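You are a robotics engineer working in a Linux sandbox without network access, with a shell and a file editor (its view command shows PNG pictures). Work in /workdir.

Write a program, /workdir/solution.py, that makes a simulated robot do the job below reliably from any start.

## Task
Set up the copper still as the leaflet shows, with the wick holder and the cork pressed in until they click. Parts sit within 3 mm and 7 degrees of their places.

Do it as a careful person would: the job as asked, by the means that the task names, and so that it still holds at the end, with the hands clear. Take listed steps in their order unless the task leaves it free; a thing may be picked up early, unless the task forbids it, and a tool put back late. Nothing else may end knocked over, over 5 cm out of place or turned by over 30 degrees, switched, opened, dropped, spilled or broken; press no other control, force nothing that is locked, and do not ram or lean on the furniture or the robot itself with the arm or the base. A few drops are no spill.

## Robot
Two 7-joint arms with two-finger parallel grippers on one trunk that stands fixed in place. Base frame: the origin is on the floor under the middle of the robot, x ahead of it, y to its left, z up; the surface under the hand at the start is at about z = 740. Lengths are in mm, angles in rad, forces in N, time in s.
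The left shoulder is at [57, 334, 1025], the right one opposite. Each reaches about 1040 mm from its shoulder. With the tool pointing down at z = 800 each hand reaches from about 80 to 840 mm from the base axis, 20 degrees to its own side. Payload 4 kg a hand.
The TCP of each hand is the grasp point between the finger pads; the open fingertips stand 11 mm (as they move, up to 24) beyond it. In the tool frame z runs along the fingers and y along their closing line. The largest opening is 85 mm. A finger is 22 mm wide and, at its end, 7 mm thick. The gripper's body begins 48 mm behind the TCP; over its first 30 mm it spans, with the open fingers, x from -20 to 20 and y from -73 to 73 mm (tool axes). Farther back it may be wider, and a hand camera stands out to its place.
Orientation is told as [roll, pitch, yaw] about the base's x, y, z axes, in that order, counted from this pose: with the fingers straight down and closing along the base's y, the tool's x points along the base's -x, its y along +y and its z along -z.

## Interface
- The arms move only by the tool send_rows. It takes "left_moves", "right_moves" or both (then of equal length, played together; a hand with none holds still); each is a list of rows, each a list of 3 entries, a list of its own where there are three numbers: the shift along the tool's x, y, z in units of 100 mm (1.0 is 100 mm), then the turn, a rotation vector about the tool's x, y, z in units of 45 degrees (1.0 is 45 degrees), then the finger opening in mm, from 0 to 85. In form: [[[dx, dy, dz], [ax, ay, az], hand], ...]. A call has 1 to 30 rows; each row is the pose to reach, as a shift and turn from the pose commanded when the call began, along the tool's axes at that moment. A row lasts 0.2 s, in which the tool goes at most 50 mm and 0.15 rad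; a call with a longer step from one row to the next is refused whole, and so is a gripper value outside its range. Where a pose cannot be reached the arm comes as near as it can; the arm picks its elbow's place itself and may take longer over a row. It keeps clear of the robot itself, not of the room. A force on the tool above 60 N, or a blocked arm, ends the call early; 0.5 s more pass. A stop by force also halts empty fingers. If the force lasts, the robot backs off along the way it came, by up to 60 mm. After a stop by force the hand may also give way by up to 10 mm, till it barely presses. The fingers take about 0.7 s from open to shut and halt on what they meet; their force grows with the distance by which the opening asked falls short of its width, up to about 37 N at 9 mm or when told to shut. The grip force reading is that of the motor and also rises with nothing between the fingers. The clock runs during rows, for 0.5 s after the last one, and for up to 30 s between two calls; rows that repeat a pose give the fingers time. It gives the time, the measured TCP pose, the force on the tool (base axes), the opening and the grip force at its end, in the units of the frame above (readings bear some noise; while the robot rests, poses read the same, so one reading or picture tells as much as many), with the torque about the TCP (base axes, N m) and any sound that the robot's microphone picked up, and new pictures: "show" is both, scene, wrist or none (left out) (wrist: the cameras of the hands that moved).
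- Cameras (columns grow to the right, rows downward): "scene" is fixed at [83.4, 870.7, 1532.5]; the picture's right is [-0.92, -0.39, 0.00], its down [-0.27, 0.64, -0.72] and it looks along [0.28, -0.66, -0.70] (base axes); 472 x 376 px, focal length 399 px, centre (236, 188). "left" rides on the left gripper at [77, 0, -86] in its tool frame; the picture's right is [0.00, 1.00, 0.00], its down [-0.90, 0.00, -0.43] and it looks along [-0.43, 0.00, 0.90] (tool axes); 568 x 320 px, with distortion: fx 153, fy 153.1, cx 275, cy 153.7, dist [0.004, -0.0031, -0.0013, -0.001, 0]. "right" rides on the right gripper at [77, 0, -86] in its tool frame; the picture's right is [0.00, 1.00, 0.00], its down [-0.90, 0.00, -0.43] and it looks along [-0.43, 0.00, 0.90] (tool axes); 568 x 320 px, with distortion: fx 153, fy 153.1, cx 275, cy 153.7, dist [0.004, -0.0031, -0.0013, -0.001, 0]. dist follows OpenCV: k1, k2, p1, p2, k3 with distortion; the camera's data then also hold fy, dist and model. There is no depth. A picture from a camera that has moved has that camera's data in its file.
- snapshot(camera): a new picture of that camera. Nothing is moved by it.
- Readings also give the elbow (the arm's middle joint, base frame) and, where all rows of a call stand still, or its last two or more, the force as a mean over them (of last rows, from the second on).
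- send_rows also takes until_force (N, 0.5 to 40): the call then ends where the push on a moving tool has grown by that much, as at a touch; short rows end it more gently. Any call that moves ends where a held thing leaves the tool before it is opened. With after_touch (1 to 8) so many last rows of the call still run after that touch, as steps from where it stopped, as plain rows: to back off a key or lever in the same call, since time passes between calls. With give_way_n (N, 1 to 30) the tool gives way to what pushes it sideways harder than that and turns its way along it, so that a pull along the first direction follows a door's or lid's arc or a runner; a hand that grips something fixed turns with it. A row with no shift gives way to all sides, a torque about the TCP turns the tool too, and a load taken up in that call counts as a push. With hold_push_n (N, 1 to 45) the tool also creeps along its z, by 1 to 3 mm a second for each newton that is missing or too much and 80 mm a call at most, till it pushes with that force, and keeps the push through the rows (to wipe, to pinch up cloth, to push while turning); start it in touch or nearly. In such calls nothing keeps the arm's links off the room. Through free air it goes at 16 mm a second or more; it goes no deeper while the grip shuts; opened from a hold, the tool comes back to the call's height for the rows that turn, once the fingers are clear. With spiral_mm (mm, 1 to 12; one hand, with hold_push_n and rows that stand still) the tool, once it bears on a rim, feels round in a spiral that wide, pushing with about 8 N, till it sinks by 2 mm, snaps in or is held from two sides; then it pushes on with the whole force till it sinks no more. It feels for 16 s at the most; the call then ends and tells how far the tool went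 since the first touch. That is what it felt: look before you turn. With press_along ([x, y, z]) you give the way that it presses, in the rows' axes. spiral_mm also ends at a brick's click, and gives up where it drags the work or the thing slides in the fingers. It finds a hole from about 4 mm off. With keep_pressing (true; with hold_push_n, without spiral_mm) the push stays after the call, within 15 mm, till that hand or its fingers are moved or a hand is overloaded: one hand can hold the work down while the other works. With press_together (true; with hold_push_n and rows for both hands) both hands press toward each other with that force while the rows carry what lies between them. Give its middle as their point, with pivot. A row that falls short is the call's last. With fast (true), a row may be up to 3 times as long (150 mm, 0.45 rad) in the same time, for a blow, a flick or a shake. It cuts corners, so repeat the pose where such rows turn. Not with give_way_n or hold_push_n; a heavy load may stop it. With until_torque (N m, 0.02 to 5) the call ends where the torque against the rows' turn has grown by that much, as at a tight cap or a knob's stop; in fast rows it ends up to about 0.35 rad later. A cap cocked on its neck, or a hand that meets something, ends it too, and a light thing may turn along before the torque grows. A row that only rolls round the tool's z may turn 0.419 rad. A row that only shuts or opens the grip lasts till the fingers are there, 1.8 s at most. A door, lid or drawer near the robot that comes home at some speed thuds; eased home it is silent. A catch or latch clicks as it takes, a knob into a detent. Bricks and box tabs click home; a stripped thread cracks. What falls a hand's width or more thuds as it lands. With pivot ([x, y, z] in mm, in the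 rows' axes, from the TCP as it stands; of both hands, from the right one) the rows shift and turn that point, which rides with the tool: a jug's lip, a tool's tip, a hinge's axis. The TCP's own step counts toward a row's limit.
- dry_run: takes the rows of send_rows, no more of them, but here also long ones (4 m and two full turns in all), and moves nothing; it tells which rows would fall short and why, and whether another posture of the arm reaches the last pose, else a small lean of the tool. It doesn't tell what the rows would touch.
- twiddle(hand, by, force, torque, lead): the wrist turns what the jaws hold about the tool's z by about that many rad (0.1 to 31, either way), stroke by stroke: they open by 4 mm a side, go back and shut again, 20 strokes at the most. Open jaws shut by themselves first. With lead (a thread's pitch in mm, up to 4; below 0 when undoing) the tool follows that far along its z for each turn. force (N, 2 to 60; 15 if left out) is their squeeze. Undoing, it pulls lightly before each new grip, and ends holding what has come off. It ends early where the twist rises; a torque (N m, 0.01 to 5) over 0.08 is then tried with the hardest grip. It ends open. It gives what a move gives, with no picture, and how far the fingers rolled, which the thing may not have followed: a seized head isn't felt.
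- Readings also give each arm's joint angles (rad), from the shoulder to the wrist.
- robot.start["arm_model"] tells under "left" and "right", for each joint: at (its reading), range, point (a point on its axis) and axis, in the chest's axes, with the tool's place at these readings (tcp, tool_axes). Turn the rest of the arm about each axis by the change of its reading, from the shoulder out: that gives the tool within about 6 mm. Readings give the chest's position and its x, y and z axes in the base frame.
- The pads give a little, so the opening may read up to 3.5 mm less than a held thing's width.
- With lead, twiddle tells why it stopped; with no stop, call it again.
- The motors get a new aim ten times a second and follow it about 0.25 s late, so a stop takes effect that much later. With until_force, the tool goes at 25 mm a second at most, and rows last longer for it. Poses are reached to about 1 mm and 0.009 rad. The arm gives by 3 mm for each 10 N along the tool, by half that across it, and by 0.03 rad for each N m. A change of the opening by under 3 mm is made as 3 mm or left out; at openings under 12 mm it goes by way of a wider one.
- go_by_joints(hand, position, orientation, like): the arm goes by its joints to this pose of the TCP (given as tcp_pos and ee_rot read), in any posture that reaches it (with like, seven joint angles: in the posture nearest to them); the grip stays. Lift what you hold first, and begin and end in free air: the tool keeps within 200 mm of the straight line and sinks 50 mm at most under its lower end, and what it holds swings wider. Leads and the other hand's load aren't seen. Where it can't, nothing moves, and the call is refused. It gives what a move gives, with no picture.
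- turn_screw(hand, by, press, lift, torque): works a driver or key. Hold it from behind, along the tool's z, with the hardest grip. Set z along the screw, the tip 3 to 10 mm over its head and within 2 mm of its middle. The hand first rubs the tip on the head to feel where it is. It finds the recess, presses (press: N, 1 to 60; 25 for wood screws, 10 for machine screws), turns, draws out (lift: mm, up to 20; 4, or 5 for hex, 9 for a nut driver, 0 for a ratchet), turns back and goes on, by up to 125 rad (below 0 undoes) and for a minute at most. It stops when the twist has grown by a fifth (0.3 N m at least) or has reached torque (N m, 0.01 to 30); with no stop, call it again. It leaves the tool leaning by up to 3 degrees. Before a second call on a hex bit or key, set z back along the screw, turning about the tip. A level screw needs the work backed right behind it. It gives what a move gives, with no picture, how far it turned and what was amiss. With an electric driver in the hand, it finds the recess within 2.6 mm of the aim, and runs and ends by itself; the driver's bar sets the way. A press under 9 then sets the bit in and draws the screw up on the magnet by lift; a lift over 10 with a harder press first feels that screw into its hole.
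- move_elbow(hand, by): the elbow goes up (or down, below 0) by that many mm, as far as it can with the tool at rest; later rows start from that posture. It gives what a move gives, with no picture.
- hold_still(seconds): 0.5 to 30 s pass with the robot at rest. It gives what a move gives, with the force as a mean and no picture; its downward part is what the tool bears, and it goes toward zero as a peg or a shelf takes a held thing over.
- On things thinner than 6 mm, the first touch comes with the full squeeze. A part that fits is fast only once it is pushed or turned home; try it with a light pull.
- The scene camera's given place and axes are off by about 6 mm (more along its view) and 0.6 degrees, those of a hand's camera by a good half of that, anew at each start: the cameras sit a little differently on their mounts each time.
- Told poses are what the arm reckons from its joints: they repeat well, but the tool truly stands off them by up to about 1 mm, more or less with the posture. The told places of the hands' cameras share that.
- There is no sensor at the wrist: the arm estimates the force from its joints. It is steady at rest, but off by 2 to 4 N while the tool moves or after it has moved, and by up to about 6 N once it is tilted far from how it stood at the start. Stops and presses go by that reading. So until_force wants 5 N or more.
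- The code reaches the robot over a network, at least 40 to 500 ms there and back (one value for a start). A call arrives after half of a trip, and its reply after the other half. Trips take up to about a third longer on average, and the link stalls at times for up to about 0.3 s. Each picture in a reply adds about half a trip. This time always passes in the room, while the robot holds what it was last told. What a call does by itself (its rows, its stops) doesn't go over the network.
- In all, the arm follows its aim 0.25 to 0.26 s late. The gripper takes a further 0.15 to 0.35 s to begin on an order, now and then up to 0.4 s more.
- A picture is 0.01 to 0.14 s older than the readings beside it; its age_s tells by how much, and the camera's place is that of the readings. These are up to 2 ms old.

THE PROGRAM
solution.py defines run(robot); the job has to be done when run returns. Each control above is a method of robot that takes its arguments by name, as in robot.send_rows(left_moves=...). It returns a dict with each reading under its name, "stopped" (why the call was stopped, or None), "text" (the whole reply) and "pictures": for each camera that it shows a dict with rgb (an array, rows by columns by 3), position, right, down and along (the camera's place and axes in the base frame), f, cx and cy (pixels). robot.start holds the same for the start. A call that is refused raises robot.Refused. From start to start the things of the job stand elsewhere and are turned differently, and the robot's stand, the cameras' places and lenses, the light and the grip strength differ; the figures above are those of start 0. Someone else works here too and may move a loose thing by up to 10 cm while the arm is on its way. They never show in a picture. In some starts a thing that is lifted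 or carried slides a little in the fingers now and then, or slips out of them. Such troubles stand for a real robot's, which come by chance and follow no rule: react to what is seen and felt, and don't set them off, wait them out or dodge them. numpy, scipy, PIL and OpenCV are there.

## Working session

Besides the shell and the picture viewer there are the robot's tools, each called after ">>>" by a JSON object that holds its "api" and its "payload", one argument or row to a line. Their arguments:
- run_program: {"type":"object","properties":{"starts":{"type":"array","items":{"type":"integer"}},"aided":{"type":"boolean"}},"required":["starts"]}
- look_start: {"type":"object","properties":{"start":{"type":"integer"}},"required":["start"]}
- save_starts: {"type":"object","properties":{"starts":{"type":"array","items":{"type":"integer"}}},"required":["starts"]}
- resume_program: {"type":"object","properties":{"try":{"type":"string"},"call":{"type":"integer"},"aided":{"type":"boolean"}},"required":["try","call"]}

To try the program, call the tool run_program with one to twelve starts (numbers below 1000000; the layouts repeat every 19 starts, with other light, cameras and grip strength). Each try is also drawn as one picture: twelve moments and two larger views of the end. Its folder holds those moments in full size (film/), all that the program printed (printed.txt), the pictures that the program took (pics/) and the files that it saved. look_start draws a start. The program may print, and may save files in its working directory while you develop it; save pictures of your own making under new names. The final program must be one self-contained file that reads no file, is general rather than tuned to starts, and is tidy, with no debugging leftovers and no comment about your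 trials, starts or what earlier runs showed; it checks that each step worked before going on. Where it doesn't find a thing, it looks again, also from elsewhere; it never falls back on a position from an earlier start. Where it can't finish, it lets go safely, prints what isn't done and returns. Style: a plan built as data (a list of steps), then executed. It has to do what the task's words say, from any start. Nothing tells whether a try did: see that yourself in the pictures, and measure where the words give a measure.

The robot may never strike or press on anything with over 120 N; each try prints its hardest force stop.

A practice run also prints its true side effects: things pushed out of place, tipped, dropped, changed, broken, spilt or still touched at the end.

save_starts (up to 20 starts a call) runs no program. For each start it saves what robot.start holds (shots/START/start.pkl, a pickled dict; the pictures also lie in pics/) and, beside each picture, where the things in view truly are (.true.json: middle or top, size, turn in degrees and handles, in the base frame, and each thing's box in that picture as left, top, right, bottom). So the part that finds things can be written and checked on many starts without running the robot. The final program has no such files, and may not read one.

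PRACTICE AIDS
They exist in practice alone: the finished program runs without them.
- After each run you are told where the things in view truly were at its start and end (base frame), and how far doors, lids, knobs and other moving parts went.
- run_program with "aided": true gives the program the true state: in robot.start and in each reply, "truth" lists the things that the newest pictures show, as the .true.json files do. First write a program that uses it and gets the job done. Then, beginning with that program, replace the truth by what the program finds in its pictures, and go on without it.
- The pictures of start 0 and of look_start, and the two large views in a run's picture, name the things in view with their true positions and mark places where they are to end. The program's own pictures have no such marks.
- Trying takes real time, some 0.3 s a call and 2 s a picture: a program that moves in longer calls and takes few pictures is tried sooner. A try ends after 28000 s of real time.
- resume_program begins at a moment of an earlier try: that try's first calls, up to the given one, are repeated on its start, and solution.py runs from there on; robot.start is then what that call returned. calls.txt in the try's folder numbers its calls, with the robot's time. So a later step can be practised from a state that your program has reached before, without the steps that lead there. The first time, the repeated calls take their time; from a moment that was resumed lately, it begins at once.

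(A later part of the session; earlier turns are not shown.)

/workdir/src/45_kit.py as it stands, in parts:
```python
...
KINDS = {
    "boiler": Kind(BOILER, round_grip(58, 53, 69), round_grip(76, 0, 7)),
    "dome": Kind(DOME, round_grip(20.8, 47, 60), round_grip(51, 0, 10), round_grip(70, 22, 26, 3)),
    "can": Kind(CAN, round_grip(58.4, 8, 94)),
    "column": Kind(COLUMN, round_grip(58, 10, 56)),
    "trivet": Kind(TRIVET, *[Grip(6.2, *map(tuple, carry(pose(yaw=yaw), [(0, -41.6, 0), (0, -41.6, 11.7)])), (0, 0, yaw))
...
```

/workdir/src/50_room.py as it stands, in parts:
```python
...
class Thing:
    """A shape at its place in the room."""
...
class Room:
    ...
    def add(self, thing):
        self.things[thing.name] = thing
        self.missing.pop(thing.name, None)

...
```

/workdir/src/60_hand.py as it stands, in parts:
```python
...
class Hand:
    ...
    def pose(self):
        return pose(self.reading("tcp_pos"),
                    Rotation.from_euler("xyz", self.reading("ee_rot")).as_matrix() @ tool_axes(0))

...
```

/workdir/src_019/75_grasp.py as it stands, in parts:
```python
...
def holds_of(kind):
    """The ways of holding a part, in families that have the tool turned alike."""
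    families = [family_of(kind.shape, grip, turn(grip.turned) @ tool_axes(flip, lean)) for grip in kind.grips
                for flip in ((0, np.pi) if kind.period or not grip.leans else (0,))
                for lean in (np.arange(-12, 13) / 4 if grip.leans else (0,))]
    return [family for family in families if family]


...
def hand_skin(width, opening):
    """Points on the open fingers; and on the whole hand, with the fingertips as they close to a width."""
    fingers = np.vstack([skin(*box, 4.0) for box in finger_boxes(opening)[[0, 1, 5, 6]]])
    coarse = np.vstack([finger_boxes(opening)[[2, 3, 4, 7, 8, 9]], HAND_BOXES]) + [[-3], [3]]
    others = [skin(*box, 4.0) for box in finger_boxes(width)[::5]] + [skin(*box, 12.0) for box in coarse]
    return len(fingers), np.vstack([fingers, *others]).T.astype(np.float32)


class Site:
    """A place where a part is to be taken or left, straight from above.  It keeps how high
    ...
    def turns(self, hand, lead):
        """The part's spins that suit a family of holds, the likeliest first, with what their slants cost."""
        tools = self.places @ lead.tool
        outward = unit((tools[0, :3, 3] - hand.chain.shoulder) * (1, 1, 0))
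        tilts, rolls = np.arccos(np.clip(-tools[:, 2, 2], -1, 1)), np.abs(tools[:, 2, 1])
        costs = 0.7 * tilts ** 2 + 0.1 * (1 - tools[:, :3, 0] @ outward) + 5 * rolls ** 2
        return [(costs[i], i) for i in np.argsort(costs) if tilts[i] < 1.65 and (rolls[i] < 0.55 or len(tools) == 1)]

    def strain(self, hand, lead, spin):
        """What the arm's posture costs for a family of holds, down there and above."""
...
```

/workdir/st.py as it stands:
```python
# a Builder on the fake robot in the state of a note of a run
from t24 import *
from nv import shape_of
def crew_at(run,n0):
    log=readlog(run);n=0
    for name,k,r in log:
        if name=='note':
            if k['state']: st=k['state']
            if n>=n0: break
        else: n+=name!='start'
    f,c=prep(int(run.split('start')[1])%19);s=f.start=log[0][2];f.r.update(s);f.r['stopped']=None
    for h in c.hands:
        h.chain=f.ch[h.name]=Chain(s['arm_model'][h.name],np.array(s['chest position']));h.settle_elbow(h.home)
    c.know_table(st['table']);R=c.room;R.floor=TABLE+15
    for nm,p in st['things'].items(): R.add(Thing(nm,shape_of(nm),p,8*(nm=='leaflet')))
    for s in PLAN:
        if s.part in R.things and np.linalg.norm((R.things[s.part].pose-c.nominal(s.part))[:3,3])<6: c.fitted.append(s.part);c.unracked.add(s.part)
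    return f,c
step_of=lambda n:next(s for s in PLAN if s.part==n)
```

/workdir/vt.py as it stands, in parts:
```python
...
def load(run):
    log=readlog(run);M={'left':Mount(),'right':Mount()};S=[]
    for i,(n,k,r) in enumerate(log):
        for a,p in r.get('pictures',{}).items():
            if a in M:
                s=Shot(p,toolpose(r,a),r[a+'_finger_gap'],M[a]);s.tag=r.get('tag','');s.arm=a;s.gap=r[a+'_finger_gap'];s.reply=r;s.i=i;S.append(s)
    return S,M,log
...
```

```bash
cd /workdir && export OMP_NUM_THREADS=1 OPENBLAS_NUM_THREADS=1; cat > t93.py <<'EOF'
from st import *
C=pickle.load(open('cases.pkl','rb'))
def case(spec):
    r,n=spec.split(':');cs=next(c for c in C if c['run'].endswith(r) and c['n']==int(n))
    f,c=crew_at(cs['run'],int(n));th=Thing(cs['name'],KINDS[cs['name']].shape,cs['after']);c.room.add(th);c.unracked.add(cs['name']);return f,c,th
if __name__=='__main__':
  f,c,th=case('314:639');R=c.room;here=Site(R,th,th.pose);print(th.pose.round(2),R.things['leaflet'].pose[:3,3])
  h=c.hands[1];import collections;cnt=collections.Counter()
  for fam in holds_of(here.kind):
    T=here.turns(h,fam[0])
    if not T or T[0][0]>1.5: continue
    s=here.strain(h,fam[0],0)
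    if s==np.inf: cnt['strain']+=1;continue
    for hold in fam[::3]:
        if not hold.clean: cnt['unclean']+=1;continue
        tool=th.pose@hold.tool;fingers,points=hand_skin(10,16);x,y,z=tool[:3,:3]@points+(tool[:3,3]-here.corner)[:,None];cells=x.astype(int)*660+y.astype(int)
        own=(z[:fingers]<here.own.take(cells[:fingers])).any();oth=(here.heights[0].take(cells)-z).max()
        cnt['own' if own else 'other%d'%min(oth//2*2,10) if oth>0 else 'ok']+=1
  print(cnt)
EOF
python3 t93.py
```

```text
[[   0.23   -0.25    0.94  741.94]
 [  -0.95    0.17    0.28 -375.95]
 [  -0.23   -0.95   -0.2   795.57]
 [   0.      0.      0.      1.  ]] [854.96 -89.67 750.  ]
Counter({'own': 111, 'strain': 65, 'unclean': 46, 'other0': 8, 'other2': 5, 'ok': 3, 'other4': 2, 'other6': 1})
```

```bash
cd /workdir; ls; wc -l src/*.py
```

```text
__pycache__
all10.sh
all20.sh
all24.sh
cands.pkl
cases.pkl
cl.py
dev
e.py
ed.py
ed1.py
ed2.py
ed3.py
ed4.py
ed5.py
ed6.py
ed7.py
fake.py
fixL0.pkl
fixR0.pkl
gfit.py
good_014.py
h.py
hd.py
holds.pkl
ik.pkl
kin.py
lay.py
leaf.py
metro.pkl
mk.sh
mt.py
ns.py
nv.py
o1.txt
o1_old.txt
o2.txt
o2_old.txt
o3.txt
o4.txt
old
pics
push.pkl
runs
shots
solution.py
src
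src_014
src_015
src_016
src_016b
src_017
src_018
src_019
src_hooked
st.py
start0
sv.py
t1.py
t10.py
t11.py
t12.py
t13.py
t14.py
t15.py
t16.py
t2.py
t20.py
t21.py
t22.py
t23.py
t24.py
t25.py
t26.py
t27.py
t28.py
t3.py
t30.py
t31.py
t32.py
t33.py
t34.py
t35.py
t36.py
t37.py
t38.py
t39.py
t4.py
t40.py
t41.py
t42.py
t43.py
t5.py
t50.py
t51.py
t52.py
t53.py
t54.py
t55.py
t56.py
t57.py
t58.py
t59.py
t6.py
t60.py
t61.py
t62.py
t63.py
t64.py
t65.py
t66.py
t7.py
t70.py
t71.py
t72.py
t73.py
t74.py
t75.py
t76.py
t77.py
t78.py
t79.py
t8.py
t80.py
t81.py
t82.py
t83.py
t84.py
t85.py
t86.py
t87.py
t88.py
t89.py
t9.py
t90.py
t91.py
t92.py
t93.py
tr.py
tri.py
v
vol.pkl
vt.py
    87 src/00_head.py
   156 src/10_shape.py
    87 src/20_models.py
    34 src/25_gripper.py
   181 src/30_camera.py
   281 src/40_find.py
   105 src/45_kit.py
   100 src/50_room.py
   430 src/60_hand.py
   200 src/65_search.py
   210 src/70_survey.py
   253 src/75_grasp.py
    37 src/80_plan.py
   391 src/85_build.py
  2552 total
```

```bash
cd /workdir; cat src/85_build.py
```

```text
# ---------------------------------------------------------------- handling the parts

PROUD = 3.0      # how far a part that has not clicked yet stands above its seat, roughly


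def mouth_of(thing):
    """The piece of a thing that takes the next part, and the middle of its top in the thing's frame."""
    piece = PIPE_HEAD if thing.shape is PIPE else thing.shape
    return piece, np.r_[piece.lathes[0].origin[:2], piece.points[:, 2].max()]


class Builder(Crew):
    """Carries out the steps of the plan."""

    def __init__(self, robot):
        super().__init__(robot)
        self.plan = None      # the newest transfer
        self.relayed = set()      # the parts that have been set down on their way
        self.shaken = []      # the fitted parts that another one has got stuck on

    def nominal(self, name):
        return self.room.things["board"].pose @ pose(next(step.seat for step in PLAN if step.part == name))

    # -- looking closely

    def sight(self, thing, shape, shots, turns, span):
        """Corrects a thing's pose by pictures of it or of a piece of it; tells whether it shows there."""
        place, support = fit_widely(shape, thing.pose, shots, self.others(thing), turns, span)
        note("sight", thing.name, round(support, 2), place[:3, 3] - thing.pose[:3, 3], round(np.degrees(turn_vector(place[:3, :3] @ thing.pose[:3, :3].T)[2]), 1), show=[(thing.name, place)], shots=len(shots))  # DEV
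        if support > 0.3:
            thing.put(place)
        return support > 0.3

    def sight_board(self, hand, shot):
        board = self.room.things["board"]
        place, support = max((fit(BOARD, board.pose, [shot], (slack, slack, 2, 0, 0, slack / 300), self.others(board), spreads)
                              for slack, spreads in ((3, NARROW), (8, (9, *WIDE)))),
                             key=itemgetter(1))
        note("sight", "board", round(support, 2), place[:3, 3] - board.pose[:3, 3], round(np.degrees(wrap(yaw_of(place) - yaw_of(board.pose))), 1), show=[("board", place)])  # DEV
        if support < 0.3:
            self.find_board(hand)
            raise Trouble("the board has been moved")
        self.move_board(place)

    def mind_neighbours(self, shot):
        self.take_stock([shot])
        if self.room.missing:
            raise Trouble(f"the {' and the '.join(self.room.missing)} got out of place")

    def locate(self, hand, thing, facing):
        """Looks at a loose thing and its neighbours from close above, and corrects its pose."""
        top = np.r_[thing.middle[:2], thing.body.high[2]]
        shots = [hand.look_at(top, 110 + thing.shape.reach / 2, slant, facing) for slant in (0.0, 0.55)]
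        if not self.sight(thing, thing.shape, shots, KINDS[thing.name].period_at(thing.pose) > 0, 6):
            self.lose(thing)
        self.mind_neighbours(shots[0])

    def measure(self, hand, step, facing):
        """The pose in which a part fits the things that are to take it, as this hand's camera sees them."""
        if "board" in step.onto:
            shot = hand.look_at(carry(self.room.things["board"].pose, (*step.seat[:2], 25)), 140, 0.0, facing)
            self.sight_board(hand, shot)
            self.mind_neighbours(shot)
            return self.nominal(step.part)
        should, are = [], []
        for parent in (self.room.things[name] for name in step.onto):
            piece, mouth = mouth_of(parent)
            shot = hand.look_at(carry(parent.pose, mouth), 140, 0.0, facing)
            self.sight_board(hand, shot)
            self.mind_neighbours(shot)
            if not self.sight(parent, piece, [shot], False, 3):
                self.inspect(hand, parent)
            should.append(carry(self.nominal(parent.name), mouth) * (1, 1, 0))
            are.append(carry(parent.pose, mouth) * (1, 1, 0))
            note("parent", parent.name, (are[-1] - should[-1])[:2])  # DEV
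        centre, off = np.mean(should, 0), np.mean(are, 0) - np.mean(should, 0)
        yaw = np.cross(should - centre, np.subtract(are, should))[:, 2].sum() / (np.square(should - centre).sum() + 1)
        return moved(self.nominal(step.part), np.r_[off, UP * yaw], centre)

    def inspect(self, hand, thing, proud=0.0):
        """Makes sure that a thing sits where it was fitted, or stands proud of there by so much,
        if need be from more sides; corrects its pose."""
        hand.take_turn()
        shots, turns = [hand.look()], KINDS[thing.name].period > 0
        for slant, yaw, enough in ((0.0, 0.0, 0.5), (0.6, 1.5, 0.48), (0.6, -1.5, 0.42)):
            top = np.r_[thing.middle[:2], thing.body.high[2]]
            shots.append(hand.look_at(top, 125, slant, heading_of(shots[0].tool) + yaw))
            if not slant:
                self.sight_board(hand, shots[-1])
            for slack, spreads in ((2, NARROW), (4, WIDE)):
                place, support = fit(thing.shape, shifted(thing.pose, UP * proud), shots,
                                     (slack, slack, 2, 0.04, 0.04, slack / 40 * turns), self.others(thing), spreads)
                off = carry(place, thing.shape.middle) - thing.middle
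                note("inspect", round(support, 2), "moved", off, "off", place[:3, 3] - self.nominal(thing.name)[:3, 3], "tilt", round(np.degrees(tilt_of(place)), 1), show=[(thing.name, place)], shots=len(shots))  # DEV
                if support > enough and np.hypot(*off[:2]) < 3.5 and abs(off[2] - proud) < 5 and tilt_of(place) < 0.09:
                    thing.put(pose(thing.pose[:3, 3] + off * (1, 1, 0), yaw=yaw_of(place)))
                    return
        self.fitted.remove(thing.name)
        thing.put(place)
        if support < enough:
            self.lose(thing)
        raise Trouble(f"the {thing.name} does not sit in its place")

    # -- taking

    def hold_out(self, thing, plan):
        """One hand takes a part and holds it upright high above the table, where the other one has a good look at it."""
        hand = plan.hand
        self.pick(thing, plan)
        hand.travel(plan.end.place @ inverse(hand.hold))
        hand.stand_by()
        shots = [hand.other.look_at(thing.middle, 150, slant, hand.side * yaw) for slant, yaw in ((0.7, 0.4), (0.7, 1.6), (0, 1))]
        place, support = fit(thing.shape, thing.pose, shots, (4, 4, 4, 0.15, 0.15, 0.15), self.others(thing), WIDE)
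        note("held out", round(support, 2), (inverse(thing.pose) @ place)[:3, 3], np.degrees(turn_vector((inverse(thing.pose) @ place)[:3, :3])), show=[(thing.name, place)], shots=3)  # DEV
        if support < 0.3:
            raise Trouble(f"the {thing.name} does not show in the {hand.name} hand")
        thing.put(place)

    def outline_way(self, thing, step):
        """The next transfer that brings a thing toward its seat, and whether it gets there with it.  A part that
        has fallen over is stood up first if it can stand; one that can't be turned so far is turned part way,
        and the pipe, which lies too flat for that, goes from hand to hand."""
        kind, tilt, here = KINDS[thing.name], tilt_of(thing.pose), Site(self.room, thing, thing.pose)
        if kind.stands and tilt > 0.1:
            there, direct = None, plan_tipping(self.hands, thing, here, np.arange(0, 0.7 * kind.brink, 0.3), 12)
        else:
            there = Site(self.room, thing, shifted(self.nominal(step.part), UP * step.drop), step.depth + 28)
            direct = plan_transfer(self.hands, here, there, 12)
        if thing.shape is PIPE and 0.1 < tilt < 2.4 and (offer := plan_handover(self.hands, thing, here, there, 24)):
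            self.hold_out(thing, offer)
            way = direct = plan_transfer([offer.hand.other], Site(self.room, thing, thing.pose), there, 20)
        else:
            awkward = not direct or direct.start.cost > 2 and thing.name not in self.relayed
            way = (awkward and plan_relay(self.hands, thing, here, there, direct.cost + 1 if direct else 22) or direct
                   or plan_tipping(self.hands, thing, here, np.arange(0.6, tilt - 0.4, 0.3), 18))
        if not way:
            raise Trouble(f"there is no way to take the {thing.name}")
        return way, bool(there) and way is direct

    def choose(self, thing, step):
        """The same, but planned on close views of both its ends."""
        rough, final = self.outline_way(thing, step)
        hand, end = rough.hand, rough.end.place
        if final:
            end = shifted(self.measure(hand, step, heading_of(end @ rough.hold.tool)), UP * step.drop)
        self.locate(hand, thing, heading_of(rough.start.place @ rough.hold.tool))
        plan = plan_transfer([hand], Site(self.room, thing, thing.pose),
                             Site(self.room, thing, end, step.depth + 28 if final else 50), 20)
        if not plan:
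            raise Trouble(f"the {thing.name} lies otherwise than it seemed")
        note("plan", "" if final else f"relay{np.degrees(tilt_of(end)):.0f}", plan.hand.name, np.array([plan.hold.cost, plan.start.cost, plan.end.cost]), "tilts", np.degrees([np.pi - tilt_of(b.place @ plan.hold.tool) for b in (plan.start, plan.end)]).round(), "w", plan.hold.width, plan.start.opening, plan.end.opening)  # DEV
        return plan, final

    def pick(self, thing, plan):
        hand, hold, place = plan.hand, plan.hold, plan.start.place
        tool, hand.opening = place @ hold.tool, plan.start.opening
        hand.travel(hand.clear_above(tool, 20))
        seen, support = fit(thing.shape, place, [hand.look()], 3 * ON_TABLE, self.others(thing))
        note("hover", round(support, 2), (seen[:3, 3] - place[:3, 3]) @ tool[:3, :3], show=[(thing.name, seen)])  # DEV
        if support < 0.2 or np.linalg.norm(seen[:3, 3] - place[:3, 3]) > 4:
            self.lose(thing)
            raise Trouble(f"the {thing.name} has been moved")
        if hand.feel_to(tool, 5, 9) > 2.5:
            hand.rise()
            self.lose(thing)
            raise Trouble(f"the fingers met something on their way to the {thing.name}")
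        e0 = (hand.pose[:3, 3] - tool[:3, 3]) @ tool[:3, :3]  # DEV
        hand.grip(0)
        note("grip", e0, (hand.pose[:3, 3] - tool[:3, 3]) @ tool[:3, :3], "gap", round(hand.gap - hold.width, 1), hand.reading("force"))  # DEV
        if not -4.5 < hand.gap - hold.width < 3:
            hand.grip(plan.start.opening)
            hand.rise()
            self.lose(thing)
            raise Trouble(f"the fingers did not get the {thing.name}")
        planned, seen = inverse(hold.tool), inverse(hand.pose) @ shifted(place, (seen - place)[:3, 3] / 2)
        miss = np.r_[carry(seen, hold.pivot) - carry(planned, hold.pivot), turn_vector(seen[:3, :3] @ planned[:3, :3].T)]
        hand.hold = moved(planned, miss * (1, 0, 1, 0, 1, 0), carry(planned, hold.pivot))      # the pads align the rest
        hand.load = self.room.things.pop(thing.name, thing)
        self.haunts.setdefault(thing.name, [place, self.nominal(thing.name)])
        self.unracked.add(thing.name)
        self.plan = plan
        note("gripped")  # DEV
        if hand.other.load:
            hand.other.give_way()
        hand.rise()
        self.follow_slip(hand, hand.look())

    def follow_slip(self, hand, shot):
        """Corrects how the load sits in the fingers if a picture shows that it has slid; tells whether it has."""
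        thing, plan = hand.load, self.plan
        pull = shot.tool[:3, :3] @ -(plan.start.place @ plan.hold.tool)[2, :3]
        place = slip_of(shot, thing.shape, thing.pose, plan.hold.pivot, pull)
        note("hold", "slid" if place is not None else "", "gap", round(hand.gap - plan.hold.width, 1), show=[(thing.name, thing.pose if place is None else place)])  # DEV
        if place is None:
            return False
        swung = not np.allclose(place[:3, :3], thing.pose[:3, :3])
        thing.put(place)
        hand.hold = inverse(shot.tool) @ place
        if swung:
            raise Trouble(f"the {thing.name} has swung in the fingers")
        return True

    # -- setting down

    def bring_over(self, hand, place, height):
        """Holds the load above a place, by a height at least; returns the tool's pose for that place."""
        thing = hand.load
        for _ in range(3):
            hand.travel(hand.clear_above(place @ inverse(hand.hold), height))
            shot = hand.look()
            if not self.follow_slip(hand, shot):
                break
        frame = pose(carry(thing.pose, self.plan.hold.pivot), shot.tool[:3, :3])
        seen = fit(thing.shape, thing.pose, [shot], (0.2, 1, 0.2, 0.005, 0.005, 0.005), (), (2, 1.5, 1, 1), frame)[0]
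        aside = carry(inverse(frame) @ seen, self.plan.hold.pivot)[1]
        note("aside", round(aside, 1))  # DEV
        hand.hold = shifted(hand.hold, (0, aside, 0))
        return place @ inverse(hand.hold)

    def lower(self, hand, tool, depth, enough, bearable, beyond=5):
        """Lowers the load into what takes it by a depth, till it touches down or the tool is beyond its pose.
        Where that isn't near enough to the pose it is coaxed on, and where it isn't even bearable
        the way in is felt for.  Returns how far above the pose it ends."""
        hand.feel_to(shifted(tool, UP * (depth + 3)), 5, 9)
        left = hand.feel_to(shifted(tool, -UP * beyond), 1.3, 6) - beyond
        note("insert", "err", (hand.pose[:3, 3] - tool[:3, 3])[:2], "left", round(left, 1), hand.reading("force"), hand.reading("torque") * 100, hand.link.readings["stopped"] is not None)  # DEV
        for remedy, above in ((hand.push, enough), (hand.wiggle, enough), (partial(hand.push, spiral_mm=4), bearable)):
            if depth and left > above:
                t0 = hand.link.readings["t"]  # DEV
                remedy()
                left = hand.pose[2, 3] - tool[2, 3]
                note("wiggle" if remedy == hand.wiggle else "push" if remedy == hand.push else "spiral", hand.pose[:3, 3] - tool[:3, 3], hand.reading("force"), round(hand.link.readings["t"] - t0), said(hand.link.readings))  # DEV
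        return left

    def let_go(self, hand, berth):
        thing, hand.load = hand.load, None
        thing.put(berth.place)
        self.room.add(thing)
        hand.grip(berth.opening)
        hand.rise()

    def set_down(self, hand, berth):
        """Leaves the load at a place on the table or in a rack.  The fingers open wide if it may topple."""
        depth = 10 * (carry(berth.place, hand.load.shape.points)[:, 2].min() > TABLE + 5)
        tool = self.bring_over(hand, berth.place, 15)
        self.lower(hand, tool, depth, 2.5, 4)
        self.let_go(hand, replace(berth, opening=85) if tilt_of(berth.place) > 0.1 and hand.has_room(tool, 85) else berth)

    def put_back(self, hand):
        """Leaves the load where it was taken or, if that can't be, on an open spot; as it hangs if it has swung."""
        hand.take_turn()
        thing, start = hand.load, self.plan.start
        swung = np.linalg.norm(turn_vector((self.plan.hold.tool @ hand.hold)[:3, :3])) > 0.25
        lay, spots = carry(start.place, thing.shape.points), free_spots(self.room, thing)
        places = [start.place] if lay[:, 2].min() < TABLE + 25 and not swung else []
        for way, spot, yaw in itertools.product([thing.pose] if swung else [start.place, thing.pose], spots, range(6)):
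            place = pose(rotation=turn(UP * yaw) @ way[:3, :3])
            points = carry(place, thing.shape.points)
            places.append(shifted(place, np.r_[spot - points.mean(0)[:2], TABLE - points[:, 2].min()]))
        for place in places:
            tool = place @ inverse(hand.hold)
            if hand.has_room(tool, start.opening) and hand.route(hand.clear_above(tool, 15), 10):
                note("TROUBLE", "put back", "swung" * bool(swung))  # DEV
                self.set_down(hand, replace(start, place=place))
                return
        raise Trouble(f"there is no place for the {thing.name}")

    # -- fitting

    def insert(self, hand, step, berth):
        """Brings the load into its seat and, if it is one that clicks, tries to press it home at once."""
        thing, tool = hand.load, self.bring_over(hand, berth.place, step.depth + 4)
        if not hand.has_room(shifted(tool, UP * 2 * step.clicks), berth.opening):
            raise Trouble(f"the {step.part} has slid too far in the fingers")
        enough, bearable = (5.0, step.depth - 1.5) if step.clicks else np.minimum((2.5, 7), 0.55 * step.depth)
        left = self.lower(hand, tool, step.depth, enough, bearable, 0 if step.drop else 5)
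        if left > bearable:
            self.shaken += step.onto
            raise Trouble(f"the {step.part} does not go in")
        if step.clicks:
            hand.bear_down(32, left + 4)
        self.fitted.append(thing.name)
        self.let_go(hand, replace(berth, place=shifted(berth.place, -UP * step.drop)))

    def press(self, hand, thing):
        """Pushes a part home with the fingertips, which shut a little above its shoulder."""
        shoulder, hand.opening = carry(thing.pose, KINDS[thing.name].grips[0].end), 24
        for lean, yaw in itertools.product((0, 0.2, -0.2, 0.4, -0.4), np.array([0, 1, -1, 2, -2, 3, -3, 4, -4, 6]) * np.pi / 6):
            axes, height = tool_axes(heading_of(hand.aim) + yaw + hand.failures, lean), 7.5 + 8 * abs(lean)
            tool = pose(shoulder + UP * height - axes[:, 2] * fingertip(0), axes)
            if hand.ease(hand.chain.posture(shifted(tool, UP * 20))) > LEEWAY + 0.1 and hand.has_room(tool, 24):
                break
        else:
            raise Trouble(f"the {thing.name} is out of reach")
        hand.travel(hand.clear_above(tool, 15))
        if hand.feel_to(tool, 3, 7) < 2:
            hand.grip(0)
            note("press", round(hand.gap, 1), lean, hand.reading("force"))  # DEV
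            hand.bear_down(42, height + 2)
            hand.grip(24)
        hand.rise()

    def fetch(self, step):
        """Brings a part into its seat, or else to where it can be taken better."""
        thing = self.room.things[step.part]
        if tilt_of(thing.pose) > 0.1:
            self.examine(thing)
        if (np.abs(thing.pose - self.nominal(step.part))[:3, 3] < (3, 3, 2)).all() and tilt_of(thing.pose) < 0.09:
            self.fitted.append(thing.name)
            return
        plan, final = self.choose(thing, step)
        self.pick(thing, plan)
        if final:
            self.insert(plan.hand, step, plan.end)
        else:
            self.relayed.add(thing.name)
            self.set_down(plan.hand, plan.end)

    def confirm(self, step, clicks):
        """Makes sure that a part sits in its seat, and presses it home if it should have clicked and has not."""
        hand, thing = self.plan.hand, self.room.things[step.part]
        if step.clicks and self.link.clicks == clicks:
            self.inspect(hand, thing, PROUD)
            self.press(hand, thing)
            if self.link.clicks == clicks:
                raise Trouble(f"the {step.part} does not click")
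        self.inspect(hand, thing)

    def set_right(self):
        """After a mishap: frees the hands, finds what has gone astray, and checks what may have been pulled out."""
        for hand in self.hands:
            if not hand.is_parked and (hand.adrift or hand.clearance(hand.aim, hand.boxes()) < ROOMY):
                hand.rise()
            if hand.load:
                self.put_back(hand)
        self.seek()
        while self.shaken:
            name = self.shaken.pop()
            if name in self.fitted:
                self.inspect(self.plan.hand, self.room.things[name])

    def carry_out(self, step):
        note("STEP", step.part)  # DEV
        trouble, clicks = Trouble(f"the {step.part} does not get to its place"), self.link.clicks
        for hand in self.hands:
            hand.failures = 0
        for _ in range(ATTEMPTS):
            try:
                self.set_right()
                for earlier in PLAN[:PLAN.index(step)]:
                    if earlier.part not in self.fitted:
                        self.carry_out(earlier)
                if step.part not in self.room.things:
                    self.room.missing[self.rack_of(step.part)], self.room.floor = None, TABLE + TALLEST
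                    self.seek()
                if step.part not in self.room.things:
                    trouble = Trouble(f"the {step.part} is not to be found")
                    break
                if step.part not in self.fitted:
                    self.fetch(step)
                if step.part in self.fitted:
                    return self.confirm(step, clicks)
            except Trouble as reason:
                trouble = reason
                for hand in self.hands:
                    hand.failures += not hand.is_parked
                note("TROUBLE", reason)  # DEV
        raise trouble

    def withdraw(self):
        """Puts down what a hand still holds and takes both away from the table."""
        for hand in sorted(self.hands, key=lambda hand: hand.is_parked):
            if self.room and not hand.is_parked:
                for action in (hand.rise, lambda: hand.load and self.put_back(hand), hand.park):
                    with contextlib.suppress(Trouble):
                        action()


def run(robot):
    builder = Builder(robot)
    try:
        builder.survey()
        for step in PLAN:
            builder.carry_out(step)
        print("The still is set up.")
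    except Trouble as reason:
        print(f"Given up, as {reason}. Not fitted:", ", ".join(step.part for step in PLAN if step.part not in builder.fitted))
    finally:
        builder.withdraw()
```

```bash
cd /workdir; cat src/00_head.py src/45_kit.py src/50_room.py src/80_plan.py
```

```text
"""Sets up the copper still as its leaflet shows.

Lengths are in mm and angles in rad.  A pose is a 4 x 4 matrix.  The file goes
from shapes, over seeing and moving, to the plan (PLAN) and its execution (run).
"""
import contextlib
import itertools
from dataclasses import dataclass, field, replace
from functools import cached_property, lru_cache, partial
from operator import itemgetter

import cv2
import numpy as np
from scipy.spatial import cKDTree
from scipy.spatial.transform import Rotation

TABLE = 740.0
UP = np.array([0.0, 0.0, 1.0])
first = itemgetter(0)


# ---------------------------------------------------------------- poses

def unit(v):
    v = np.asarray(v, float)
    return v / np.maximum(np.linalg.norm(v, axis=-1, keepdims=True), 1e-12)


def wrap(angle, period=2 * np.pi):
    return (angle + period / 2) % period - period / 2


def turn(vector):
    return cv2.Rodrigues(np.asarray(vector, float))[0]


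def turn_vector(rotation):
    return Rotation.from_matrix(rotation).as_rotvec()


def angle_about(axis, start, goal):
    """The turn about an axis that brings a vector square to it nearest to a goal."""
    return np.arctan2(np.cross(start, goal) @ axis, start @ goal)


def pose(position=(0, 0, 0), rotation=None, yaw=0.0):
    result = np.eye(4)
    result[:3, :3] = turn(UP * yaw) if rotation is None else rotation
    result[:3, 3] = position
    return result


def inverse(p):
    return pose(-p[:3, :3].T @ p[:3, 3], p[:3, :3].T)


def carry(p, points):
    return np.asarray(points, float) @ p[:3, :3].T + p[:3, 3]


def shifted(p, by):
    return pose(p[:3, 3] + by, p[:3, :3])


def yaw_of(p):
    return np.arctan2(p[1, 0], p[0, 0])


def heading_of(tool):
    """The yaw of a tool, as tool_axes takes it."""
    return np.arctan2(-tool[0, 1], tool[1, 1])


def tilt_of(p):
    return np.arccos(np.clip(p[2, 2], -1, 1))


def across(axis):
    """Two unit vectors at right angles to the axis and to each other."""
    one = unit(np.cross([0, 1, 0] if abs(axis[1]) < 0.9 else [1, 0, 0], axis))
    return one, np.cross(axis, one)


def tool_axes(yaw, lean=0.0):
    """The tool's axes; with a lean above 0 the fingers point along the yaw."""
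    return turn(UP * yaw) @ turn([0, -lean, 0]) @ np.diag([-1.0, 1.0, -1.0])



# ---------------------------------------------------------------- the parts

def tipped(shape, tilt, roll=0.0):
    """The pose of a shape that touches a flat top and is turned about x by a tilt, then about y by a roll."""
    rotation = turn([0, roll, 0]) @ turn([tilt, 0, 0])
    return pose(-UP * (shape.points @ rotation[2]).min(), rotation)


def resting_tilts(shape):
    """The tilts at which a shape can rest on a flat top, from 0 on, and the one from which it falls back to 0."""
    points, middle = shape.points[:, 1:], shape.centre[1:]
    is_round = len(shape.lathes) == 1 or shape is COIL
    if is_round:
        profile = np.c_[np.hypot(*shape.points[:, :2].T), points[:, 1]]
        points, middle = np.vstack([profile, profile * (-1, 1)]), middle * (0, 1)
    tilts = np.radians(np.arange(0, 360, 2))
    heights = ((middle - points) @ [np.sin(tilts), np.cos(tilts)]).max(0)
    rests = (np.roll(heights, 1) > heights) & (heights <= np.roll(heights, -1)) & ((tilts < 3.15) | (not is_round))
    return tilts[rests], tilts[np.argmax(np.diff(heights) < 0)]


def is_steady(shape, tilt):
    """Whether a shape that rests at this tilt comes back from a good nudge to any side."""
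    heights = [carry(tipped(shape, tilt + more, roll), shape.centre)[2]
               for more, roll in ((0, 0), (-0.4, 0), (0.4, 0), (0, -0.4), (0, 0.4))]
    return min(heights) > heights[0] - 0.4


@dataclass(frozen=True)
class Grip:
    """A line on a part along which the pads can take it, the part's width there, and how much of the line
    they have to touch.  The fingers come along the part's -z and close along its y, or else along these axes
    turned by a rotation vector.  leans: they may also come at a slant about the line that they close along.
    doubt: what it costs to trust the grip."""
    width: float
    start: tuple
    end: tuple
    turned: tuple = (0, 0, 0)
    leans: bool = True
    least: float = 5.0
    doubt: float = 0.0


def round_grip(width, low, high, least=5.0, doubt=0.0):
    return Grip(width, (0, 0, low), (0, 0, high), least=least, doubt=doubt)


def flat_grip(low, high, inner, outer):
    """On two faces that are square to the part's axis."""
    return Grip(high - low, (0, -inner, (low + high) / 2), (0, -outer, (low + high) / 2), (np.pi / 2, 0, 0), False)


class Kind:
    """A sort of part.  period: the turn about its own axis after which it looks the same (0 for any).
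    topples: it is as likely to lie as to stand.  reversible: it is the same upside down."""

    def __init__(self, shape, *grips, period=0.0, topples=False, reversible=False):
        tilts, self.brink = resting_tilts(shape)
        self.shape, self.grips, self.period, self.stands = shape, grips, period, self.brink > 0.28
        self.reversible, tilts = reversible, tilts[(tilts < 1.6) | (not reversible)]
        self.rests = [tipped(shape, tilt) for tilt in tilts]
        self.steady = [tipped(shape, tilt) for tilt in tilts if is_steady(shape, tilt)]
        self.usual = [rest for rest in self.rests if tilt_of(rest) < (1.7 if topples else 0.1)]

    def period_at(self, rest):
        return self.period if abs(rest[2, 2]) > 0.99 else WHOLE


THIRD, WHOLE = 2 * np.pi / 3, 2 * np.pi
LEGS = ["first leg", "second leg", "third leg"]
RACKS = {"leg rack": (LEG_RACK, {name: (x, 0, 14) for name, x in zip(LEGS, (-47, 0, 47))}),
         "pipe rack": (PIPE_RACK, {"pipe": (0, 0, 21)})}
KINDS = {
    "boiler": Kind(BOILER, round_grip(58, 53, 69), round_grip(76, 0, 7)),
    "dome": Kind(DOME, round_grip(20.8, 47, 60), round_grip(51, 0, 10), round_grip(70, 22, 26, 3)),
    "can": Kind(CAN, round_grip(58.4, 8, 94)),
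    "column": Kind(COLUMN, round_grip(58, 10, 56)),
    "trivet": Kind(TRIVET, *[Grip(6.2, *map(tuple, carry(pose(yaw=yaw), [(0, -41.6, 0), (0, -41.6, 11.7)])), (0, 0, yaw))
                             for yaw in (0, -0.45, 0.45)], period=THIRD, reversible=True),
    "tripod": Kind(TRIPOD, Grip(56.4, (0, 0, 81), (0, 0, 92), (0, 0, np.pi / 2)),
                   Grip(7.6, (0, 38, 0), (0, 38, 19), (0, 0, np.pi / 2), least=12), period=THIRD),
    "basket": Kind(BASKET, round_grip(12, 25, 46), round_grip(46.6, 0, 25)),
    "flask": Kind(FLASK, round_grip(34, 0, 32), round_grip(18, 42, 50)),
    "lid": Kind(LID, round_grip(27.6, 8.5, 19.5), round_grip(51, 0, 6), round_grip(59, 6, 8.5, 2)),
    "lamp": Kind(LAMP, round_grip(44, 0, 13), round_grip(20.4, 19, 27)),
    "sieve": Kind(SIEVE, round_grip(12, 4, 17), round_grip(50.6, 0, 4, 3)),
    "coil": Kind(COIL, round_grip(17.8, 93, 121, 20), round_grip(42, 48, 78, 18), round_grip(7, 0, 22, 16, 6), topples=True),
    "funnel": Kind(FUNNEL, round_grip(34, 24, 33), round_grip(8, 0, 12), topples=True),
    "thermometer": Kind(THERMOMETER, round_grip(29.4, 22, 32), flat_grip(22, 32, 3, 14.7), topples=True),
    "wick holder": Kind(WICK, round_grip(18, 8, 18), flat_grip(0, 25, -3.9, 3.9), topples=True),
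    "cork": Kind(CORK, round_grip(18.8, 9, 22), flat_grip(0, 22, -5.2, 5.2), topples=True)}
LOOSE = list(KINDS)
KINDS.update(dict.fromkeys(LEGS, Kind(LEG, round_grip(14.8, 12, 52), flat_grip(0, 64, -3.3, 3.3), reversible=True)),
             pipe=Kind(PIPE, *[Grip(10, (-34, 0, 45), (0, 0, 48.2), (roll, 0, 0)) for roll in (0, -0.3, 0.3)],
                       *[Grip(10, (27, 0, 45.9), (49, 0, 44.1), tuple(turn_vector(turn([0, 0.083, 0]) @ turn([roll, 0, 0]))),
                              least=14) for roll in np.r_[-7:-1, 2:9] * np.pi / 8], period=WHOLE))


def racked(name, gone=()):
    """A rack with the parts that stand in it, taken as one thing."""
    rack, parts = RACKS[name]
    return Kind(joined((rack, (0, 0, 0)), *[(KINDS[part].shape, at) for part, at in parts.items() if part not in gone]),
                period=WHOLE)


# ---------------------------------------------------------------- the room

FAR = 30.0           # clearances are not told apart beyond this
TALLEST = 100.0      # no part stands higher on the table


class Trouble(Exception):
    """A step did not go as it should."""


class Refusal(Trouble):
    """The robot would not do as it was told."""


class Obstacle:
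    """Points to keep away from, by a margin more than from others."""

    def __init__(self, points, margin=0.0):
        self.points, self.margin = np.asarray(points, np.float32), margin
        self.low, self.high = self.points.min(0) - margin, self.points.max(0) + margin

    def near(self, low, high):
        return (self.low < high + FAR).all() and (self.high > low - FAR).all()


class Thing:
    """A shape at its place in the room."""

    def __init__(self, name, shape, place, margin=0.0):
        self.name, self.shape, self.margin = name, shape, margin
        self.put(place)

    def put(self, place):
        self.pose, self.middle = place, carry(place, self.shape.middle)
        self.body = Obstacle(carry(place, self.shape.points), self.margin)


def box_clearance(boxes, points):
    """The least distance from boxes to points, below 0 where a point is inside one."""
    points = points[((points > boxes[:, 0].min(0) - FAR) & (points < boxes[:, 1].max(0) + FAR)).all(1)]
    if not len(points):
        return FAR
    outside = [np.abs(points[:, k, None] - boxes[:, :, k].mean(1)) - np.ptp(boxes[:, :, k], axis=1) / 2
               for k in range(3)]
    return np.maximum(np.maximum(outside[0], outside[1]), outside[2]).min()


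class Room:
    """The table, the walls to its right and behind it, and the things on it that are not in a hand."""

    def __init__(self, table):
        self.table, self.things = table, {}
        self.missing = {}             # the things that are to be looked for, and where they were last
        self.floor = TABLE + 280      # all that has not been found yet is taken to be lower than this
        sides = [(a + b) / 2 for a, b in zip(table, np.roll(table, 1, axis=0))]
        outward = unit(sides - table.mean(0))
        self.walls = [(outward[i], outward[i] @ sides[i]) for i in (outward[:, 1].argmin(), outward[:, 0].argmax())]

    def add(self, thing):
        self.things[thing.name] = thing
        self.missing.pop(thing.name, None)

    def lose(self, thing):
        self.things.pop(thing.name, None)
        self.missing[thing.name] = thing.middle
        self.floor = max(self.floor, TABLE + min(2 * thing.shape.reach, TALLEST))

    def bodies(self, skip=()):
        return [thing.body for thing in self.things.values() if thing not in skip]

    def wall_clearance(self, points):
        sill = np.where(points[:, 2] > TABLE + 230, 28, 8)
        return min((offset - points[:, :2] @ normal - sill).min() for normal, offset in self.walls)

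    def clearance(self, tool, boxes, obstacles, floor):
        """How far boxes that ride with the tool stay from the walls and these obstacles, and thrice
        how far from the floor's height."""
        points = carry(tool, corners(boxes).reshape(-1, 3))
        low, high, back = points.min(0), points.max(0), inverse(tool).astype(np.float32)
        least = min(FAR, 3 * (low[2] - floor), self.wall_clearance(points))
        for obstacle in obstacles:
            if least > 0 and obstacle.near(low, high):
                local = obstacle.points @ back[:3, :3].T + back[:3, 3]
                grown = np.float32(boxes + [[-obstacle.margin], [obstacle.margin]])
                least = min(least, box_clearance(grown, local))
        return least

    def arm_clearance(self, spine, obstacles, radius=52.0):
        """The same for an arm that runs through these points."""
        least = min(FAR, self.wall_clearance(spine) - radius)
        for start, end in zip(spine, spine[1:]):
            low, high, along = np.minimum(start, end) - radius, np.maximum(start, end) + radius, end - start
            for obstacle in obstacles:
                if obstacle.near(low, high):
                    offsets = obstacle.points - start
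                    offsets -= np.outer(np.clip(offsets @ along / (along @ along), 0, 1), along)
                    least = min(least, np.sqrt((offsets ** 2).sum(1).min()) - radius - obstacle.margin)
        return least


# ---------------------------------------------------------------- the plan

@dataclass(frozen=True)
class Step:
    """A part, the things that take it, where its origin ends on the board, and how deep the hand brings it
    into them.  drop: how far it slides on by itself, where the fingers have no room to follow."""
    part: str
    onto: tuple
    seat: tuple
    depth: float
    clicks: bool = False
    drop: float = 0.0


ATTEMPTS = 12      # at each step

PLAN = [
    Step("lamp", ("board",), (BOILER_X, 0, 18), 3.5),
    Step("flask", ("board",), (COOLER_X, 0, 18), 3.5),
    Step("wick holder", ("lamp",), (BOILER_X, 0, 37), 8, clicks=True),
    Step("funnel", ("flask",), (COOLER_X, 0, 56), 12),
    *[Step(leg, ("board",), tuple(socket), 12) for leg, socket in zip(LEGS, thirds(52, BOILER_X, 20))],
    Step("trivet", ("board", *LEGS), (BOILER_X, 0, 72), 12),
    Step("tripod", ("board",), (COOLER_X, 0, 18), 8),
    Step("boiler", ("trivet",), (BOILER_X, 0, 76), 8),
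    Step("can", ("tripod",), (COOLER_X, 0, 102), 8),
    Step("sieve", ("boiler",), (BOILER_X, 0, 131), 14),
    Step("coil", ("can",), (COOLER_X, 0, 92), 12, drop=8),
    Step("column", ("boiler",), (BOILER_X, 0, 135), 10),
    Step("lid", ("coil",), (COOLER_X, 0, 190), 28),
    Step("basket", ("column",), (BOILER_X, 0, 153), 38),
    Step("dome", ("column",), (BOILER_X, 0, 181), 10),
    Step("pipe", ("dome", "coil"), (5, 0, 209), 10),
    Step("cork", ("pipe",), (BOILER_X, 0, 258), 9, clicks=True),
    Step("thermometer", ("cork",), (BOILER_X, 0, 258), 22)]
```

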